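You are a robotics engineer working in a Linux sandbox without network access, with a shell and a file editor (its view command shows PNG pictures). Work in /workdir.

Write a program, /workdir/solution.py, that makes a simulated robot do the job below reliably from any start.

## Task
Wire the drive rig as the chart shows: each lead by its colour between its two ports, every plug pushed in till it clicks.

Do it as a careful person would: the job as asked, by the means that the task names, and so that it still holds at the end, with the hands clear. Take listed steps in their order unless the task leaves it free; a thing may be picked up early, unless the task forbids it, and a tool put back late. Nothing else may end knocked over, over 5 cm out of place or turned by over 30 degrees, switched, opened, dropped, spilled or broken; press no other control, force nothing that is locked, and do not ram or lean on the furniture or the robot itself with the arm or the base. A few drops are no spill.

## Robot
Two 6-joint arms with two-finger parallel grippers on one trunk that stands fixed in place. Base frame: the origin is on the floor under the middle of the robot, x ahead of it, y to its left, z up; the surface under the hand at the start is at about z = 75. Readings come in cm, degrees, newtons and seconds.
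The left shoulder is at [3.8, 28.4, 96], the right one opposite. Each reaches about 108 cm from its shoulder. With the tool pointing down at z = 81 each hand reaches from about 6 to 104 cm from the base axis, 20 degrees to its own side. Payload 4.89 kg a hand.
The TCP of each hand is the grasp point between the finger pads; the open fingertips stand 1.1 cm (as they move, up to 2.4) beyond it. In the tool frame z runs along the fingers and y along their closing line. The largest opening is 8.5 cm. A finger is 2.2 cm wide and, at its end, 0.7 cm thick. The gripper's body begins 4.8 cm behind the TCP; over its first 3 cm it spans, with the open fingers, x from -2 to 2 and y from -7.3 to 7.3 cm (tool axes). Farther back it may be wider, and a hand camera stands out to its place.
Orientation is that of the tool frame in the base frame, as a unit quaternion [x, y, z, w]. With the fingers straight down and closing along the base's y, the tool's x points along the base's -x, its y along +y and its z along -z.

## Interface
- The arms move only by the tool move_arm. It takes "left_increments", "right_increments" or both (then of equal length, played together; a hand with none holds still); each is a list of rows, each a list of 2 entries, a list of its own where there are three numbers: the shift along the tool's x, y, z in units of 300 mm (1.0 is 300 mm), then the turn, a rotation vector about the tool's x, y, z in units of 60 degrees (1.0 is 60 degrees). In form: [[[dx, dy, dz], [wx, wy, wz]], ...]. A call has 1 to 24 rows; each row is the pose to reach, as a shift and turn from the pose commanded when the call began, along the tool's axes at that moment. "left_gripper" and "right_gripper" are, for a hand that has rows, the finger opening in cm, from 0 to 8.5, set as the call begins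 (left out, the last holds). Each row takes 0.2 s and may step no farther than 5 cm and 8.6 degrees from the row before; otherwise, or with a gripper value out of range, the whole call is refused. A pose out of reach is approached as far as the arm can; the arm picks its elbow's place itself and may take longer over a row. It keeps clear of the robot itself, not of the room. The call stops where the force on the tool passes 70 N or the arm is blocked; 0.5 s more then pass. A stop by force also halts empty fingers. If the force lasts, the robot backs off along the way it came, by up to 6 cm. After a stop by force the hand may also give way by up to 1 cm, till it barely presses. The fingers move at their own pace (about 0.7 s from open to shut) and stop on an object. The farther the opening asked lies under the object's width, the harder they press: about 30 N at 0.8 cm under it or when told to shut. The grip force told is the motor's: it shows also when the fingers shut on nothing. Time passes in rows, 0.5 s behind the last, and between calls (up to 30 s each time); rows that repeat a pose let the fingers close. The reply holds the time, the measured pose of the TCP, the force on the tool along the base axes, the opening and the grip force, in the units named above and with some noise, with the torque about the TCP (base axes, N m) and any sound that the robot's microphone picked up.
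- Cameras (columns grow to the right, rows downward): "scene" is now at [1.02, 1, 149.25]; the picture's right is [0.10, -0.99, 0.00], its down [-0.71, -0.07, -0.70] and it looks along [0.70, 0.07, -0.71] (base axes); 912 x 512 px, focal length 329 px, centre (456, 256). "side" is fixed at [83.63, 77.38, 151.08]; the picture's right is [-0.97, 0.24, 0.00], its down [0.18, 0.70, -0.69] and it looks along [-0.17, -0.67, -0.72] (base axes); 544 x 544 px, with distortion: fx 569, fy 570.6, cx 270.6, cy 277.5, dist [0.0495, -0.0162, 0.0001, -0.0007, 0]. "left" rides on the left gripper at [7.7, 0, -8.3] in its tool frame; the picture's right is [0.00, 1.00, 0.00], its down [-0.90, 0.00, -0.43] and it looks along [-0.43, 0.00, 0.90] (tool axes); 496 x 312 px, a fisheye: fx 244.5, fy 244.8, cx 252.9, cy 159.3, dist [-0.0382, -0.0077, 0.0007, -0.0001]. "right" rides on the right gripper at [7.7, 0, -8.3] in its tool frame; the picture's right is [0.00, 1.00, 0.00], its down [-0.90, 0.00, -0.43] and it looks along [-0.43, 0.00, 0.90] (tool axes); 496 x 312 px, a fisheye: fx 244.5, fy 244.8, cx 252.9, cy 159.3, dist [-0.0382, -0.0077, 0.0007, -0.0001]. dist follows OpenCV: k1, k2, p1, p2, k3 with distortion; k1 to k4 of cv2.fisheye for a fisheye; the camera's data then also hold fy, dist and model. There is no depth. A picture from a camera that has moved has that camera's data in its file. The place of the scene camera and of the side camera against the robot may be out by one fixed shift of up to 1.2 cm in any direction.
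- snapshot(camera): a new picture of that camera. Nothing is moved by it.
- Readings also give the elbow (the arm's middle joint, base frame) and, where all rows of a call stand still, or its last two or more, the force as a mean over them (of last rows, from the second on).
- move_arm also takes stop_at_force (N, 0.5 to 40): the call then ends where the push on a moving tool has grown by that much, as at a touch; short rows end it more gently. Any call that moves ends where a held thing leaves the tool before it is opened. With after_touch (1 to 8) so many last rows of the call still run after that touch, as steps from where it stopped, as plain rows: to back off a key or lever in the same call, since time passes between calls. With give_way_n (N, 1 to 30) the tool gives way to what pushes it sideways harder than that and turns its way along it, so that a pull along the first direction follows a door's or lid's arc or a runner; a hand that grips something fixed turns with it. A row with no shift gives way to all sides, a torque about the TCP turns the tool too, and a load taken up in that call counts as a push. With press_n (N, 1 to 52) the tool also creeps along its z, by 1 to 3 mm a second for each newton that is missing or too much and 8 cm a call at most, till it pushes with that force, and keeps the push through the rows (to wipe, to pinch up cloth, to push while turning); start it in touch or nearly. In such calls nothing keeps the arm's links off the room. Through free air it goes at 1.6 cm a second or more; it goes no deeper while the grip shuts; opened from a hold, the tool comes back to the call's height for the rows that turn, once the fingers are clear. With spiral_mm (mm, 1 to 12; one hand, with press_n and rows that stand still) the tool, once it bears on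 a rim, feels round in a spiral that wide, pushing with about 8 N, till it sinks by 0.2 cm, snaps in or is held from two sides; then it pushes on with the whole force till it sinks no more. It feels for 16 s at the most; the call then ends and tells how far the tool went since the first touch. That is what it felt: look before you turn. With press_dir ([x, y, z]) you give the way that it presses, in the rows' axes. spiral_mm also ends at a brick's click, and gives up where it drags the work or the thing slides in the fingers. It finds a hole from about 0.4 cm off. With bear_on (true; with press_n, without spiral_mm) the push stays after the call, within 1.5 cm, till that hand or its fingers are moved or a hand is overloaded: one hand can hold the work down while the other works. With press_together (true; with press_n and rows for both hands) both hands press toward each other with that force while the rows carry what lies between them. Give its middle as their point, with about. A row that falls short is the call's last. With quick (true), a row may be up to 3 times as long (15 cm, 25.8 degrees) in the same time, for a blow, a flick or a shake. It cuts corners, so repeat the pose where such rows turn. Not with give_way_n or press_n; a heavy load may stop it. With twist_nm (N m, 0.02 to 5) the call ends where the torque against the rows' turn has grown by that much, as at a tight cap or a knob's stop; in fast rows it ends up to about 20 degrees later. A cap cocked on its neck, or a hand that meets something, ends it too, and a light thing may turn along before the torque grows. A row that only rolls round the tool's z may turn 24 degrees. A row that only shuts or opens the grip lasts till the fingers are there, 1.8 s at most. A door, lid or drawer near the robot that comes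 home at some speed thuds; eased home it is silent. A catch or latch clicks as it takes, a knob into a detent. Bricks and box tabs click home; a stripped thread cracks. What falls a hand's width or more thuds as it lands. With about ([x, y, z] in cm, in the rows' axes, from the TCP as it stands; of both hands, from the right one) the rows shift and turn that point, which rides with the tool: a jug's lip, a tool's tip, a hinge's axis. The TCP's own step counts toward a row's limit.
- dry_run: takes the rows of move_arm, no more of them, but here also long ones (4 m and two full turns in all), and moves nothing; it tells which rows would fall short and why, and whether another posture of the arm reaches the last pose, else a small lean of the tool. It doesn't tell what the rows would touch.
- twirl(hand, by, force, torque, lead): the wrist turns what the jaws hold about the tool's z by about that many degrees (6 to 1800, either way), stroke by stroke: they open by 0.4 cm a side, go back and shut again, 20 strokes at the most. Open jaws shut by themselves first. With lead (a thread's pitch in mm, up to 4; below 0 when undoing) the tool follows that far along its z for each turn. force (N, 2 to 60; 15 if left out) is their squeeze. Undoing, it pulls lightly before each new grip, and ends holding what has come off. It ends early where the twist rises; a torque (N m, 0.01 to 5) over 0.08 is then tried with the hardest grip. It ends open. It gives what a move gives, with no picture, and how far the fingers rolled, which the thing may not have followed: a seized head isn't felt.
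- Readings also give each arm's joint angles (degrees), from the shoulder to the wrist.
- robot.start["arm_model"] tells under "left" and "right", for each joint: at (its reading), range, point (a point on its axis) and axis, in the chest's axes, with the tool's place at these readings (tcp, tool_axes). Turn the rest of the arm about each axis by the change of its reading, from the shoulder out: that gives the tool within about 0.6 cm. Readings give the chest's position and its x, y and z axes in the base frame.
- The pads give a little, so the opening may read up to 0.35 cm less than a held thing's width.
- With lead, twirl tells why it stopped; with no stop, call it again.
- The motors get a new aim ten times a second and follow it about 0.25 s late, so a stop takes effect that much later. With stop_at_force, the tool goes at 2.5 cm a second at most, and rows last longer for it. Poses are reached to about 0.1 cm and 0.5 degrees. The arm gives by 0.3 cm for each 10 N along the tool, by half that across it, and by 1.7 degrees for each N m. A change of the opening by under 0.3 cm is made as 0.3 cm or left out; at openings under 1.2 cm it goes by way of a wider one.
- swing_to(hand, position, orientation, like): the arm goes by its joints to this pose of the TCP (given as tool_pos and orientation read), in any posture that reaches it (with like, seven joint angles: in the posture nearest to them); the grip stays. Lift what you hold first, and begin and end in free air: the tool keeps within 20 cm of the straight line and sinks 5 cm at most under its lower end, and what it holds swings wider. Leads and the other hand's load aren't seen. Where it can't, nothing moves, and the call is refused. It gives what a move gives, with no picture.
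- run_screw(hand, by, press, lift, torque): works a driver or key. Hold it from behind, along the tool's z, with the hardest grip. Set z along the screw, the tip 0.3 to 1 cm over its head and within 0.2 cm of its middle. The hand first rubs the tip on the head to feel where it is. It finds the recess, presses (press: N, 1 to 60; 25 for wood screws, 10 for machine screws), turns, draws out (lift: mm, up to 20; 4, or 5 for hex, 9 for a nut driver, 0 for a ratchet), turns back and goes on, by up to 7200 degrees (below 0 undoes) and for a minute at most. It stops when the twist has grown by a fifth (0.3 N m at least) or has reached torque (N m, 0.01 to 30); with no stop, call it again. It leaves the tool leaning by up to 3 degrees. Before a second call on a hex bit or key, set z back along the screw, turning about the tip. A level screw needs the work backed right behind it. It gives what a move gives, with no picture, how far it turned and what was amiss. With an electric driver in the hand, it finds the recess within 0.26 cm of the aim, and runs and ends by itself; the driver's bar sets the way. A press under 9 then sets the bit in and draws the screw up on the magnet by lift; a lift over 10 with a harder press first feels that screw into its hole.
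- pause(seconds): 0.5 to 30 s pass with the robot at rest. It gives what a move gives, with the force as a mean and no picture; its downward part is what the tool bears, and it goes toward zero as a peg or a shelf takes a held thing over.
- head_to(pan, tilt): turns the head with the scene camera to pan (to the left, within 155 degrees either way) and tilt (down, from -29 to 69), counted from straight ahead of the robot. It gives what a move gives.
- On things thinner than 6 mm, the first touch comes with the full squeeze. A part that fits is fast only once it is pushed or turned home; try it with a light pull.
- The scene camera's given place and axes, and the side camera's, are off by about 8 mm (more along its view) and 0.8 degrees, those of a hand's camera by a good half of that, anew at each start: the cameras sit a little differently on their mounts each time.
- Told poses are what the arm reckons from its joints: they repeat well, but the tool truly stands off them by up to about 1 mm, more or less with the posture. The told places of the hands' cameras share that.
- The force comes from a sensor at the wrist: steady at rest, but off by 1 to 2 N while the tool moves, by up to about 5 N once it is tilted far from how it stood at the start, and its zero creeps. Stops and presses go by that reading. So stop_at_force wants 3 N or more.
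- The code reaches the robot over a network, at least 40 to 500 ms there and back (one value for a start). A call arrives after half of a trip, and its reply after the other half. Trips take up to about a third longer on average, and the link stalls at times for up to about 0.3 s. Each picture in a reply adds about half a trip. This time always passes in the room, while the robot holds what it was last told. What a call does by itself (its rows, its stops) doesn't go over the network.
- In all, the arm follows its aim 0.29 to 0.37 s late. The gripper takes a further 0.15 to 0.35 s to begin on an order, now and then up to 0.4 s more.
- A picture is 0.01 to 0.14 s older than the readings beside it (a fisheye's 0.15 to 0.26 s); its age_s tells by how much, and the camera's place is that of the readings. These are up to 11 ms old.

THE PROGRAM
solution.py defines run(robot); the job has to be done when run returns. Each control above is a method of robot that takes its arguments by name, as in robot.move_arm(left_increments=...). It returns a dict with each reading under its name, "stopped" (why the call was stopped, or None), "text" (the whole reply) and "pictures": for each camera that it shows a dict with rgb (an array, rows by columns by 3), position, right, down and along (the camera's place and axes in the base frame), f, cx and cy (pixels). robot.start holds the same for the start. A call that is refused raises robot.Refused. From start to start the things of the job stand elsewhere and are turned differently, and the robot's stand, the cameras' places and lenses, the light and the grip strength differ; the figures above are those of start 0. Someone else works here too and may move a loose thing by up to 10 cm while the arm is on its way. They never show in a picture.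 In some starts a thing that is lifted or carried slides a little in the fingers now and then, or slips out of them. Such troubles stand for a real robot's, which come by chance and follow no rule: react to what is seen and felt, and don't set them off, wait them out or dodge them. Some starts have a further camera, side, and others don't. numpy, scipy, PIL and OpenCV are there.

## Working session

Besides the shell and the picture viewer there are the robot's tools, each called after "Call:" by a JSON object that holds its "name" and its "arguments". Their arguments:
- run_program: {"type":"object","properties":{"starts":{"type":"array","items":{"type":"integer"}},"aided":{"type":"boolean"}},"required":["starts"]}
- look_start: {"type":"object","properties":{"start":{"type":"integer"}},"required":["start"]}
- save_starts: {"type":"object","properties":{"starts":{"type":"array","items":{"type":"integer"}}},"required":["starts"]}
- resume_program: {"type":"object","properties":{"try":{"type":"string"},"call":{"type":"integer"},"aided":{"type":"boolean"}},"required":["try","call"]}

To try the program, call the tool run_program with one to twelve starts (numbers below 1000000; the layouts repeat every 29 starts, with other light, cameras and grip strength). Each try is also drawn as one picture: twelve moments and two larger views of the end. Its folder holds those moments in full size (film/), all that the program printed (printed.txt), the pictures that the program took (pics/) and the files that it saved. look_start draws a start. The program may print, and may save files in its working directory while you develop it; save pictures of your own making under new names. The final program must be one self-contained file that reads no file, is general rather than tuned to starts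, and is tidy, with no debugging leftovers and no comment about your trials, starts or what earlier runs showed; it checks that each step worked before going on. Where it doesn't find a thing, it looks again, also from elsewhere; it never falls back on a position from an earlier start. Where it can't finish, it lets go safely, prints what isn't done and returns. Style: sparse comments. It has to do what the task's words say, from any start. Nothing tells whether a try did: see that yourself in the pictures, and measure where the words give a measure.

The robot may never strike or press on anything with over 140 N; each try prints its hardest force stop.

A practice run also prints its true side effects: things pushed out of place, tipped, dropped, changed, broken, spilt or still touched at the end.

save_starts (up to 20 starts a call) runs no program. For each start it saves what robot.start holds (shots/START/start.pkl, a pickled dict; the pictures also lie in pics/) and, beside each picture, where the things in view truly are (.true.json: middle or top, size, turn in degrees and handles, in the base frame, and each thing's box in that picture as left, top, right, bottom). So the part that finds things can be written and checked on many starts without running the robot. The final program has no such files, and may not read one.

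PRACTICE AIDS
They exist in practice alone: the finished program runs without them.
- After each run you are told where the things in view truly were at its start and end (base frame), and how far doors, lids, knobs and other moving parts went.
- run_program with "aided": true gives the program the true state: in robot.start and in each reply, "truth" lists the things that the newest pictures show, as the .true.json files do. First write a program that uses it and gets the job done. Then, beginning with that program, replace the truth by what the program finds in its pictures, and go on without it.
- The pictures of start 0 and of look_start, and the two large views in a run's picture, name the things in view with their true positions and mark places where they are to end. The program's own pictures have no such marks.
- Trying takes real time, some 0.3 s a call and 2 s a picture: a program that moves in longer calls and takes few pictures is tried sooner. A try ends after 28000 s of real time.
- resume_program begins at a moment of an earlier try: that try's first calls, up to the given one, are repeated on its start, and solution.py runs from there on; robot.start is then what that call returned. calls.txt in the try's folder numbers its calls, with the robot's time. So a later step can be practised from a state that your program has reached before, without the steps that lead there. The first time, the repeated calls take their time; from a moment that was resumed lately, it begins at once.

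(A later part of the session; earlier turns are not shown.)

Call:
{"name": "run_program", "arguments": {"starts": [58,67,39,41,42,45,46,47], "aided": true}}

```text
start 58: the program ran to its end; ended at 772 s after 459 calls; force stops 0; side effects: none; picture: runs/010_start58/film.png
truly, at the start (base frame, cm): red lead middle [75.4, 27.8, 75.3]; red plug middle [78.5, 44.0, 75.7], turned -11.0 degrees; red plug middle [72.4, 11.7, 75.7], turned 169.0 degrees; yellow lead middle [61.3, -15.4, 75.3]; yellow plug middle [66.0, 0.3, 75.7], turned -17.0 degrees; yellow plug middle [56.5, -31.2, 75.7], turned 163.0 degrees; green lead middle [63.7, 29.8, 75.3]; green plug middle [68.7, 45.4, 75.7], turned -18.0 degrees; green plug middle [58.6, 14.2, 75.7], turned 162.0 degrees; blue lead middle [80.8, -23.1, 75.3]; blue plug middle [77.0, -6.9, 75.7], turned 12.0 degrees; blue plug middle [84.5, -39.3, 75.7], turned -167.0 degrees; white lead middle [76.3, -15.7, 75.3]; white plug middle [79.6, 0.6, 75.7], turned -9.0 degrees; white plug middle [72.8, -31.9, 75.7], turned 168.0 degrees
truly, at the end (base frame, cm): red lead middle [76.2, 27.9, 77.0]; red plug middle [83.6, 37.5, 78.6], turned -90.0 degrees; red plug middle [83.6, 18.5, 78.6], turned -90.0 degrees; yellow lead middle [75.3, 20.5, 76.9]; yellow plug middle [83.6, 28.0, 78.6], turned -90.0 degrees; yellow plug middle [83.6, 13.5, 78.6], turned -90.0 degrees; green lead middle [75.2, 1.2, 77.0]; green plug middle [83.6, 8.5, 78.6], turned -90.0 degrees; green plug middle [83.6, -6.0, 78.6], turned -90.0 degrees; blue lead middle [76.1, -5.9, 77.0]; blue plug middle [83.8, 3.5, 78.6], turned -90.0 degrees; blue plug middle [83.8, -15.5, 78.6], turned -90.0 degrees; white lead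 middle [74.8, -25.2, 76.8]; white plug middle [83.8, -20.5, 78.6], turned -90.0 degrees; white plug middle [83.8, -30.0, 78.6], turned -90.0 degrees
All five leads are plugged in.

start 67: the program ran to its end; ended at 886 s after 494 calls; force stops 0; side effects: none; picture: runs/010_start67/film.png
truly, at the start (base frame, cm): red lead middle [83.7, 0.4, 75.3]; red plug middle [83.2, 16.8, 75.7], turned 2.0 degrees; red plug middle [84.2, -16.0, 75.7], turned -178.0 degrees; yellow lead middle [57.7, -23.3, 75.3]; yellow plug middle [61.3, -7.3, 75.7], turned -13.0 degrees; yellow plug middle [54.1, -39.4, 75.7], turned 167.0 degrees; green lead middle [76.3, 14.3, 75.3]; green plug middle [73.2, 30.5, 75.7], turned 11.0 degrees; green plug middle [79.3, -1.8, 75.7], turned -169.0 degrees; blue lead middle [80.3, -26.5, 75.3]; blue plug middle [80.7, -10.0, 75.7], turned -1.0 degrees; blue plug middle [80.5, -43.1, 75.7], turned -174.0 degrees; white lead middle [80.2, -41.8, 75.3]; white plug middle [83.4, -25.6, 75.7], turned -11.0 degrees; white plug middle [77.0, -58.1, 75.7], turned 169.0 degrees
truly, at the end (base frame, cm): red lead middle [76.1, 12.9, 77.1]; red plug middle [83.6, 22.5, 78.6], turned -90.0 degrees; red plug middle [83.6, 3.5, 78.6], turned -90.0 degrees; yellow lead middle [75.3, 5.8, 77.0]; yellow plug middle [83.6, 13.0, 78.6], turned -90.0 degrees; yellow plug middle [83.6, -1.5, 78.6], turned -90.0 degrees; green lead middle [75.3, -13.7, 76.9]; green plug middle [83.6, -6.5, 78.6], turned -90.0 degrees; green plug middle [83.6, -21.0, 78.6], turned -90.0 degrees; blue lead middle [76.1, -21.0, 77.3]; blue plug middle [83.8, -11.5, 78.6], turned -90.0 degrees; blue plug middle [83.8, -30.5, 78.6], turned -90.0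 degrees; white lead middle [74.8, -40.6, 76.9]; white plug middle [83.8, -35.5, 78.6], turned -90.0 degrees; white plug middle [83.8, -45.0, 78.6], turned -90.0 degrees
All five leads are plugged in.

start 39: the program ran to its end; ended at 1978 s after 1201 calls; force stops 0; side effects: none; picture: runs/010_start39/film.png
truly, at the start (base frame, cm): red lead middle [83.6, 26.8, 75.3]; red plug middle [83.5, 43.2, 75.7], turned 0.0 degrees; red plug middle [83.7, 10.4, 75.7], turned -180.0 degrees; yellow lead middle [67.6, -24.4, 75.3]; yellow plug middle [72.2, -8.6, 75.7], turned -16.0 degrees; yellow plug middle [63.0, -40.1, 75.7], turned 164.0 degrees; green lead middle [73.9, 31.6, 75.3]; green plug middle [69.2, 47.3, 75.7], turned 17.0 degrees; green plug middle [78.6, 15.8, 75.7], turned -163.0 degrees; blue lead middle [77.8, -6.5, 75.3]; blue plug middle [73.6, 9.6, 75.7], turned 15.0 degrees; blue plug middle [81.9, -22.5, 75.7], turned -165.0 degrees; white lead middle [66.5, -15.5, 75.3]; white plug middle [68.6, 1.0, 75.7], turned -7.0 degrees; white plug middle [64.2, -31.9, 75.7], turned 171.0 degrees
truly, at the end (base frame, cm): red lead middle [76.2, 27.9, 76.8]; red plug middle [83.6, 37.5, 78.6], turned -90.0 degrees; red plug middle [83.6, 18.5, 78.6], turned -91.0 degrees; yellow lead middle [75.5, 20.8, 76.8]; yellow plug middle [83.6, 28.0, 78.6], turned -90.0 degrees; yellow plug middle [83.6, 13.5, 78.6], turned -90.0 degrees; green lead middle [75.3, 1.5, 76.9]; green plug middle [83.6, 8.5, 78.6], turned -90.0 degrees; green plug middle [83.6, -6.0, 78.6], turned -91.0 degrees; blue lead middle [76.5, -5.6, 77.1]; blue plug middle [72.3, 8.5, 75.9], turned 11.0 degrees; blue plug middle [83.8, -15.5, 78.6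], turned -90.0 degrees; white lead middle [74.9, -25.6, 76.8]; white plug middle [83.8, -20.5, 78.6], turned -90.0 degrees; white plug middle [83.8, -30.0, 78.6], turned -90.0 degrees
Not done: the blue lead.

start 41: the program ran to its end; ended at 853 s after 500 calls; force stops 0; side effects: none; picture: runs/010_start41/film.png
truly, at the start (base frame, cm): red lead middle [85.0, 23.8, 75.3]; red plug middle [89.2, 39.5, 75.7], turned -11.0 degrees; red plug middle [82.0, 7.8, 75.7], turned 176.0 degrees; yellow lead middle [54.0, -9.4, 75.3]; yellow plug middle [47.4, 5.6, 75.7], turned 24.0 degrees; yellow plug middle [60.7, -24.4, 75.7], turned -156.0 degrees; green lead middle [82.6, 29.4, 75.4]; green plug middle [78.5, 45.2, 75.7], turned 12.0 degrees; green plug middle [87.5, 13.8, 75.7], turned -165.0 degrees; blue lead middle [85.1, -24.5, 75.3]; blue plug middle [83.0, -8.0, 75.7], turned 6.0 degrees; blue plug middle [87.6, -40.9, 75.7], turned -171.0 degrees; white lead middle [79.9, -15.8, 75.3]; white plug middle [82.6, 0.6, 75.7], turned -11.0 degrees; white plug middle [77.5, -32.2, 75.7], turned 171.0 degrees
truly, at the end (base frame, cm): red lead middle [81.2, 22.4, 77.2]; red plug middle [88.6, 32.5, 78.6], turned -90.0 degrees; red plug middle [88.6, 13.5, 78.6], turned -90.0 degrees; yellow lead middle [80.3, 15.8, 77.2]; yellow plug middle [88.6, 23.0, 78.6], turned -90.0 degrees; yellow plug middle [88.6, 8.5, 78.7], turned -90.0 degrees; green lead middle [80.4, -4.3, 77.0]; green plug middle [88.6, 3.5, 78.6], turned -90.0 degrees; green plug middle [88.6, -11.0, 78.6], turned -90.0 degrees; blue lead middle [81.2, -11.0, 77.1]; blue plug middle [88.8, -1.5, 78.6], turned -90.0 degrees; blue plug middle [88.8, -20.5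, 78.6], turned -90.0 degrees; white lead middle [80.7, -31.2, 76.7]; white plug middle [88.8, -25.5, 78.6], turned -90.0 degrees; white plug middle [88.8, -35.0, 78.6], turned -90.0 degrees
All five leads are plugged in.

start 42: the program ran to its end; ended at 859 s after 449 calls; force stops 0; side effects: none; picture: runs/010_start42/film.png
truly, at the start (base frame, cm): red lead middle [77.8, 24.0, 75.3]; red plug middle [74.9, 40.2, 75.7], turned 10.0 degrees; red plug middle [80.6, 7.9, 75.7], turned -170.0 degrees; yellow lead middle [61.1, -16.8, 75.3]; yellow plug middle [57.2, -0.8, 75.7], turned 14.0 degrees; yellow plug middle [65.0, -32.8, 75.7], turned -166.0 degrees; green lead middle [67.8, 21.1, 75.3]; green plug middle [69.6, 37.5, 75.7], turned -7.0 degrees; green plug middle [65.8, 4.8, 75.7], turned 173.0 degrees; blue lead middle [75.9, -23.5, 75.3]; blue plug middle [76.8, -6.9, 75.7], turned -3.0 degrees; blue plug middle [75.0, -40.1, 75.7], turned 177.0 degrees; white lead middle [80.5, -20.6, 75.3]; white plug middle [81.2, -4.0, 75.7], turned -3.0 degrees; white plug middle [79.8, -37.1, 75.7], turned 177.0 degrees
truly, at the end (base frame, cm): red lead middle [76.1, 23.0, 77.1]; red plug middle [83.6, 32.5, 78.6], turned -90.0 degrees; red plug middle [83.6, 13.5, 78.6], turned -90.0 degrees; yellow lead middle [75.3, 15.8, 77.0]; yellow plug middle [83.6, 23.0, 78.6], turned -90.0 degrees; yellow plug middle [83.6, 8.5, 78.6], turned -90.0 degrees; green lead middle [75.2, -3.8, 77.0]; green plug middle [83.6, 3.5, 78.6], turned -90.0 degrees; green plug middle [83.6, -11.0, 78.6], turned -90.0 degrees; blue lead middle [76.1, -11.0, 77.1]; blue plug middle [83.8, -1.5, 78.6], turned -90.0 degrees; blue plug middle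 [83.8, -20.5, 78.6], turned -90.0 degrees; white lead middle [74.8, -30.3, 76.8]; white plug middle [83.8, -25.5, 78.6], turned -90.0 degrees; white plug middle [83.8, -35.0, 78.6], turned -90.0 degrees
All five leads are plugged in.

start 45: the program ran to its end; ended at 819 s after 455 calls; force stops 0; side effects: none; picture: runs/010_start45/film.png
truly, at the start (base frame, cm): red lead middle [71.2, 24.8, 75.3]; red plug middle [70.9, 41.2, 75.7], turned 1.0 degrees; red plug middle [71.5, 8.4, 75.7], turned -179.0 degrees; yellow lead middle [75.6, -25.9, 75.3]; yellow plug middle [74.0, -9.6, 75.7], turned 5.0 degrees; yellow plug middle [77.1, -42.3, 75.7], turned -175.0 degrees; green lead middle [61.0, 21.7, 75.3]; green plug middle [56.7, 37.5, 75.7], turned 15.0 degrees; green plug middle [65.3, 5.8, 75.7], turned -165.0 degrees; blue lead middle [73.9, -15.1, 76.2]; blue plug middle [70.0, 0.7, 75.7], turned -158.0 degrees; blue plug middle [72.3, -31.2, 75.7], turned -19.0 degrees; white lead middle [78.6, -7.5, 75.3]; white plug middle [78.4, 9.1, 75.7], turned 1.0 degrees; white plug middle [79.1, -24.0, 75.7], turned 180.0 degrees
truly, at the end (base frame, cm): red lead middle [76.1, 27.9, 77.1]; red plug middle [83.6, 37.5, 78.6], turned -90.0 degrees; red plug middle [83.6, 18.5, 78.6], turned -90.0 degrees; yellow lead middle [75.3, 20.8, 77.0]; yellow plug middle [83.6, 28.0, 78.6], turned -90.0 degrees; yellow plug middle [83.6, 13.5, 78.6], turned -90.0 degrees; green lead middle [75.2, 1.2, 77.3]; green plug middle [83.6, 8.5, 78.6], turned -90.0 degrees; green plug middle [83.6, -6.0, 78.6], turned -90.0 degrees; blue lead middle [76.2, -6.0, 77.7]; blue plug middle [83.8, 3.5, 78.6], turned 90.0 degrees; blue plug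 middle [83.8, -15.5, 78.6], turned 90.0 degrees; white lead middle [74.8, -25.0, 76.9]; white plug middle [83.8, -20.5, 78.6], turned -90.0 degrees; white plug middle [83.8, -30.0, 78.6], turned -90.0 degrees
All five leads are plugged in.

start 46: the program ran to its end; ended at 807 s after 465 calls; force stops 0; side effects: none; picture: runs/010_start46/film.png
truly, at the start (base frame, cm): red lead middle [72.2, 11.8, 75.3]; red plug middle [68.1, 27.7, 75.7], turned 15.0 degrees; red plug middle [75.0, -4.4, 75.7], turned -174.0 degrees; yellow lead middle [53.8, -24.7, 75.3]; yellow plug middle [52.2, -8.3, 75.7], turned 6.0 degrees; yellow plug middle [55.5, -41.0, 75.7], turned -174.0 degrees; green lead middle [72.8, 28.9, 75.3]; green plug middle [70.2, 45.1, 75.7], turned 9.0 degrees; green plug middle [75.4, 12.7, 75.7], turned -171.0 degrees; blue lead middle [74.0, -31.9, 75.2]; blue plug middle [75.2, -15.4, 75.7], turned -3.0 degrees; blue plug middle [72.8, -48.5, 75.7], turned 176.0 degrees; white lead middle [74.0, -23.7, 75.4]; white plug middle [71.2, -7.4, 75.7], turned 4.0 degrees; white plug middle [77.0, -40.0, 75.7], turned -174.0 degrees
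truly, at the end (base frame, cm): red lead middle [71.1, 18.0, 77.1]; red plug middle [78.6, 27.5, 78.6], turned -90.0 degrees; red plug middle [78.6, 8.5, 78.6], turned -90.0 degrees; yellow lead middle [70.3, 10.7, 77.0]; yellow plug middle [78.6, 18.0, 78.6], turned -90.0 degrees; yellow plug middle [78.6, 3.5, 78.6], turned -90.0 degrees; green lead middle [70.2, -8.8, 77.0]; green plug middle [78.6, -1.5, 78.6], turned -90.0 degrees; green plug middle [78.6, -16.0, 78.6], turned -90.0 degrees; blue lead middle [71.1, -16.0, 77.1]; blue plug middle [78.8, -6.5, 78.6], turned -90.0 degrees; blue plug middle [78.8, -25.5, 78.6], turned -90.0 degrees; white lead middle [69.8, -35.4, 76.9]; white plug middle [78.8, -30.5, 78.6], turned -90.0 degrees; white plug middle [78.8, -40.0, 78.6], turned -90.0 degrees
All five leads are plugged in.

start 47: the program ran to its end; ended at 675 s after 427 calls; force stops 0; side effects: none; picture: runs/010_start47/film.png
truly, at the start (base frame, cm): red lead middle [84.2, 30.4, 75.3]; red plug middle [86.8, 46.6, 75.7], turned -8.0 degrees; red plug middle [81.6, 14.2, 75.7], turned 171.0 degrees; yellow lead middle [70.1, -17.9, 75.3]; yellow plug middle [71.2, -1.5, 75.7], turned -4.0 degrees; yellow plug middle [68.9, -34.3, 75.7], turned 176.0 degrees; green lead middle [83.0, 37.7, 75.4]; green plug middle [77.0, 53.0, 75.7], turned 21.0 degrees; green plug middle [88.8, 22.4, 75.7], turned -159.0 degrees; blue lead middle [77.4, -4.7, 75.3]; blue plug middle [74.2, 11.6, 75.7], turned 11.0 degrees; blue plug middle [80.5, -21.0, 75.7], turned -169.0 degrees; white lead middle [62.9, -7.9, 75.3]; white plug middle [61.6, 8.6, 75.7], turned 5.0 degrees; white plug middle [64.2, -24.5, 75.7], turned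 -175.0 degrees
truly, at the end (base frame, cm): red lead middle [81.3, 27.5, 76.9]; red plug middle [88.6, 37.5, 78.6], turned -90.0 degrees; red plug middle [88.6, 18.5, 78.6], turned -90.0 degrees; yellow lead middle [80.3, 20.7, 76.9]; yellow plug middle [88.6, 28.0, 78.6], turned -90.0 degrees; yellow plug middle [88.6, 13.5, 78.6], turned -90.0 degrees; green lead middle [80.3, 0.8, 77.0]; green plug middle [88.6, 8.5, 78.6], turned -90.0 degrees; green plug middle [88.6, -6.0, 78.6], turned -90.0 degrees; blue lead middle [81.1, -6.0, 77.0]; blue plug middle [88.8, 3.5, 78.6], turned -90.0 degrees; blue plug middle [88.8, -15.5, 78.6], turned -90.0 degrees; white lead middle [79.8, -25.2, 76.8]; white plug middle [88.8, -20.5, 78.6], turned -90.0 degrees; white plug middle [88.8, -30.0, 78.6], turned -91.0 degrees
All five leads are plugged in.
```

```bash
cd /workdir && python3 dev/sum.py '010_*' | grep -v '^All' | cut -c1-2600 | sed 's/END seated.* t /END /' | awk '/^==/{p=($0!~/start39/)} p' ; python3 dev/sum.py '010_start39' | cut -c1-900 | head -40
```

```text
== runs/010_start41
; 32 b shi r side -7 -7 >[-19 10 ] 15 0; 74 g dra l cable -8 30 >[-35 14 ] -28 0 w0.24; 118 w ins r side -12 -30 >9 |F12; 166 w dra r cable -11 -24 >[-11 -34 ] 41 0 w0.19; 202 w ins r side -12 -18 >8
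white lead: it slipped out of the fingers; 235 w ins r side -5 -23 >8 |F12; 279 r ins l side -7 34 >0 |F12; 320 r ins l side -23 12 >2 [-0.34 -0.01 0. ] tilt 91  |F10; 368 g dra l cable -11 15 >[-29 0 ] -65 0 w0.13; 407 y ins l side -42 6 >1 |F17; 461 y ins l side -25 3 >3 [-0.45 0.04 0.08] tilt 88  |F17; 508 b dra r cable -11 -21 >[-27 -16 ] -19 0 w0.16; 541 b ins l side -20 6 >5 |F19; 585 b ins r side -23 -22 >7 |F9; 630 g ins r side -22 -2 >6 |F12; 672 g ins l side -22 10 >4 |F12
C0 C1 C2 C3 C4 C5 C6 C7 C8 C9
END 852.9  r2:-1.31 r0:-1.27 y3:-1.32 y1:-1.29 g6:-1.37 g4:-1.34 b7:-1.39 b5:-1.35 w9:-1.42 w8:-1.40
== runs/010_start42
; 32 r shi l ends -4 9 >[-25 8 ] -35 0 w2.81; 68 w shi r ends -5 -36 >[-23 -44 ] -26 0 w2.84; 105 w shi r side -7 -15 >[-19 -14 ] 18 0; 141 b ins r side -8 -6 >5 |F11; 188 b ins r side -16 -25 >7 |F16; 238 w ins r side -19 -14 >8 |F13; 288 w ins r side -23 -46 >9 |F24; 344 r ins l side -11 38 >0 |F11; 386 r ins l side -22 12 >2 |F15; 434 g ins l side -15 38 >4 |F10; 494 g ins l side -33 -1 >6 |F16; 548 y ins r side -20 -31 >3 |F20; 612 y shi l side -33 12 >[-17 28 ] -76 0; 651 y ins l side -17 29 >1 |F9
C0 C1 C2 C3 C4 C5 C6 C7 C8 C9
END 858.2  r2:-1.48 r0:-1.53 y3:-1.47 y1:-1.50 g6:-1.43 g4:-1.46 b7:-1.40 b5:-1.45 w9:-1.37 w8:-1.39
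== runs/010_start45
; 28 w shi l side -6 5 >[-31 -4 ] 47 0; 72 w shi l side -5 -20 >[-21 -36 ] -11 0; 116 r ins l side -14 5 >2 |F17; 164 r ins l side -14 38 >0 |F18; 211 b shi r side -15 -4 >[-29 10 ] 0 0; 253 w ins r side -21 -35 >9 |F15; 299 w ins r side -26 -16 >8 |F11; 350 y shi r side -11 -14 >[-27 -10 ] 22 0; 386 b ins l side -29 10 >5 |F18; 436 b ins r side -16 -21 >7 [ 0.03 0.02 -0.02] tilt 94  |F27; 482 g ins l side -20 2 >6 |F13; 527 g ins l side -23 12 >4 |F17; 572 y ins l side -27 -10 >1 |F10; 626 y ins l side -17 0 >3 |F10
C0 C1 C2 C3 C4 C5 C6 C7 C8 C9
END 819.0  r2:-1.37 r0:-1.36 y3:-1.37 y1:-1.36 g6:-1.38 g4:-1.37 b7:-1.39 b5:-1.38 w9:-1.40 w8:-1.39
== runs/010_start46
; 25 r shi l ends -5 2 >[-21 8 ] -24 0 w2.81; 57 w shi r ends -3 -33 >[-21 -44 ] -25 0 w2.83; 91 g shi l ends -5 19 >[-25 12 ] -33 0 w2.81; 124 b shi r ends -5 -9 >[-31 14 ] 25 0 w2.81; 165 w ins r side -21 -44 >9 |F18; 212 w dra r cable -17 -17 >[-19 -32 ] 44 0 w0.29; 247 w ins r side -23 -27 >8 |F12; 292 b ins r side -11 -11 >7 |F18; 334 b ins l side -24 1 >5 |F14; 379 g ins l side -9 40 >4 [-0.02 0.04 0.14] tilt 87  |F18; 434 g ins l side -33 8 >6 |F18; 487 r ins l side -12 37 >0 |F12; 527 r ins l side -23 12 >2 |F17; 570 y ins l side -28 -2 >1 |F20; 620 y ins l side -21 2 >3 |F17
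C0 C1 C2 C3 C4 C5 C6 C7 C8 C9
END 807.0  r2:-1.41 r0:-1.41 y3:-1.41 y1:-1.41 g6:-1.40 g4:-1.41 b7:-1.40 b5:-1.41 w9:-1.40 w8:-1.40
== runs/010_start47
; 25 b shi l side -16 7 >[-23 10 ] 12 0; 54 g dra l cable -7 33 >[-35 18 ] -32 0 w0.25; 91 r ins l side -17 11 >2 |F10; 129 r ins l side -10 36 >0 |F9; 164 b ins r side -11 -19 >7 | |F19; 210 b ins l side -21 3 >5 |F14; 251 w ins r side -26 -28 >9 [-0.77 0.05 -0.03] |F13; 295 w ins r side -24 -13 >8 |F15; 340 g dra l cable -22 16 >[-33 0 ] -48 0 w0.29; 375 g ins r side -21 2 >6 |F9; 414 g ins l side -26 8 >4 |F18; 457 y ins l side -19 -6 >1 |F19; 504 y ins l side -19 0 >3 |F10
C0 C1 C2 C3 C4 C5 C6 C7 C8 C9
END 674.6  r2:-1.46 r0:-1.50 y3:-1.45 y1:-1.48 g6:-1.40 g4:-1.44 b7:-1.38 b5:-1.43 w9:-1.35 w8:-1.37
== runs/010_start58
; 27 r shi l side -6 40 >[-23 40 ] 30 0; 62 w shi r ends -6 -3 >[-27 -12 ] 43 0 w2.8; 96 b shi r ends -1 -43 >[-21 -42 ] -13 0 w2.84; 130 r ins l side -13 9 >2 |F10; 168 r ins l side -22 37 >0 |F20; 213 y ins l side -19 -4 >1 |F14; 262 y shi r side -19 -1 >[-21 8 ] 29 0; 293 y ins l side -21 8 >3 |F9; 334 b ins r side -19 -12 >5 |F19; 380 b ins r side -19 -24 >7 [-0.13 0.08 0.36] tilt 77  | |F23; 435 w ins r side -18 -19 >9 |F14; 480 w ins r side -18 -10 >8 |F9; 525 g ins l side -16 41 >4 |F20; 580 g ins l side -34 1 >6 |F16
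C0 C1 C2 C3 C4 C5 C6 C7 C8 C9
END 771.5  r2:-1.25 r0:-1.21 y3:-1.27 y1:-1.23 g6:-1.31 g4:-1.28 b7:-1.34 b5:-1.29 w9:-1.37 w8:-1.35
== runs/010_start67
; 33 b shi l ends -4 1 >[-21 10 ] 24 0 w2.8; 73 g shi l ends -6 9 >[-33 -8 ] -34 0 w2.8; 118 r shi l ends -2 28 >[-23 44 ] 25 0 w2.8; 160 w dra r cable -11 -26 >[-39 -32 ] 27 0 w0.28; 204 g ins l side -16 19 >4 |F19; 255 g ins r side -31 -8 >6 |F12; 310 r ins l side -9 15 >2 |F17; 354 r ins l side -21 37 >0 |F16; 404 b ins r side -29 -24 >7 [-0.1 0.1 0.1] tilt 87  |F22; 460 b dra l cable -19 -1 >[-21 -12 ] 19 0 w0.32; 494 b ins r side -25 -8 >5 |F12; 546 y ins l side -24 4 >1 |F21; 594 y ins l side -24 4 >3 |F12; 640 w ins r side -26 -20 >8 |F9; 685 w ins r side -27 -39 >9 [-0.38 0.06 -0.02] tilt 91  |F13
C0 C1 C2 C3 C4 C5 C6 C7 C8 C9
END 886.1  r2:-1.39 r0:-1.44 y3:-1.38 y1:-1.42 g6:-1.33 g4:-1.37 b7:-1.31 b5:-1.36 w9:-1.27 w8:-1.30
== runs/010_start39
; 25 g shi l side -6 12 >[-27 -4 ] -30 0; 64 r shi l ends -2 6 >[-31 8 ] -41 0 w2.85; 100 b shi r ends -3 -26 >[-25 -26 ] -33 0 w2.8; 133 r ins l side -7 30 >0 |F14; 171 r shi l side -26 15 >[-25 22 ] 20 0; 200 r ins l side -25 22 >2 |F16; 243 w shi r side -16 -3 >[-23 -12 ] 16 0; 274 b shi l side -14 2 >[-19 4 ] -13 0; 303 y ins l side -16 -12 >1 |F14
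MAP 10 call 209 seated [0, 1, 2] missing [] y(-16,-1,-96)u g(-27,-4,-104) g(-18,27,72) b(-0,23,88)u b(-14,12,-146)u w(-23,-10,125) w(-22,-39,-111) HIDDEN; 370 y ins l side -16 -1 >3 |F11; 409 b dra l cable -5 21 >[-31 6 ] -80 0 w0.24; 445 w ins r side -22 -39 >9 |F14; 489 w ins r side -23 -13 >8 |F18; 536 g ins r side -28 -7 >6 |F17; 579 g ins l side -27 8 >4 |F10; 621 b ins r side -10 -2 >5 w1.41
blue lead: its plug lies on edge; 640 b rol l side -10 -2 >-58 w1.41; 667 b ins l side -9 -3 >5 w1.41
blue lead: its plug lies on edge; 686 b rol r side -9 -2 >-58 w1.41; 715 b ins l side -9 -3 >5 w1.41
blue lead: its plug lies on edge; 734 b shi l side -25 10 >[-27 0 ] -2 0; 762 b ins r side -9 -4 >5 w1.41
blue lead: its plug lies on edge; 782 b shi r side -28 0 >[-25 -8 ] -5 0; 809 b ins r side -8 -4 >5 w1.41
blue lead: its plug lies on edge; 830 b ins r side -26 -8 >7 |F15; 877 b shi l side -7 -3 >[-19 0 ] -40 0 w1.41; 907 b rol l side -19 1 >58 w1.41; 935 b shi r side -19 2 >[-19 0 ] -27 0 w1.41; 961 b rol l side -19 1 >58 w1.41; 989 b shi l side -19 2 >[-19 0 ] -21 0 w1.41; 1017 b rol l side -20 1 >58 w1.41; 1044 b ins l side -19 1 >5 w1.41
blue lead: its plug lies on edge; 1067 b rol l side -19 2 >-58 w1.41; 1098 b ins l side -18 2 >5 w1.41
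blue lead: its plug lies on edge; 1120 b rol r side -18 2 >58 w1.41; 1149 b ins l side -16 3 >5 w1.41
blue lead: its plug lies on edge; 1170 b rol r side -16 4 >58 w1.41; 1199 b ins l side -15 3 >5 w1.41
blue lead: its plug lies on edge; 1220 b rol r side -16 4 >-58 w1.44; 1250 b ins r side -15 4 >5 w1.41
blue lead: its plug lies on edge; 1272 b rol l side -15 4 >58 w1.41; 1300 b ins r side -15 4 >5 w1.41
blue lead: its plug lies on edge; 1321 b rol r side -15 4 >-58 w1.44; 1351 b ins r side -14 4 >5 w1.41
blue lead: its plug lies on edge; 1372 b rol r side -14 4 >-58 w1.44; 1402 b ins l side -14 4 >5 w1.41
blue lead: its plug lies on edge; 1423 b ins l side -14 4 >5 w1.41
blue lead: its plug lies on edge; 1444 b rol l side -14 4 >-58 w1.41; 1476 b ins l side -13 4 >5 w1.41
blue lead: its plug lies on edge; 1497 b ins l side -13 4 >5 w1.41
blue lead: its plug lies on edge; 1518 b ins l side -13 4 >5 w1.41
blue lead: its plug lies on edge; 1540 b ins r side -13 4 >5 w1.41
blue lead: its plug lies on edge; 1561 b rol l side -13 4 >-58 w1.41; 1591 b ins l side -13 4 >5 w1.41
blue lead: its plug lies on edge; 1613 b ins l side -13 4 >5 w1.41
blue lead: its plug lies on edge; 1634 b ins l side -13 4 >5 w1.41
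blue lead: its plug lies on edge; 1656 b ins l side -13 4 >5 w1.41
blue lead: its plug lies on edge; 1677 b rol r side -13 4 >58; 1706 b ins l side -13 4 >5 w1.41
blue lead: its plug lies on edge; 1727 b ins r side -13 4 >5 w1.41
blue lead: its plug lies on edge; 1748 b ins r side -13 4 >5 w1.41
blue lead: its plug lies on edge; 1769 b ins r side -13 4 >5 w1.41
blue lead: its plug lies on edge; 1791 b ins l side -13 4 >5 w1.41
blue lead: its plug lies on edge; 1812 b rol r side -13 4 >-58 w1.41; 1843 b ins l side -13 4 >5 w1.41
blue lead: its plug lies on edge; 1864 b ins r side -13 4 >5 w1.41
blue lead: its plug lies on edge; 1886 b ins l side -13 4 >5 w1.41
blue lead: its plug lies on edge; 1907 b ins l side -13 4 >5 w1.41
blue lead: its plug lies on edge; 1929 b ins l side -13 4 >5 w1.41
blue lead: its plug lies on edge; 1950 b rol l side -13 4 >-58 w1.41
END seated [0, 1, 2, 3, 4, 6, 7, 8, 9] t 1978.1  r2:-1.48 r0:-1.56 y3:-1.46 y1:-1.52 g6:-1.37 g4:-1.44 b7:-1.33 b4:-12.70!! w9:-1.26 w8:-1.31
Not done: the blue lead.
```

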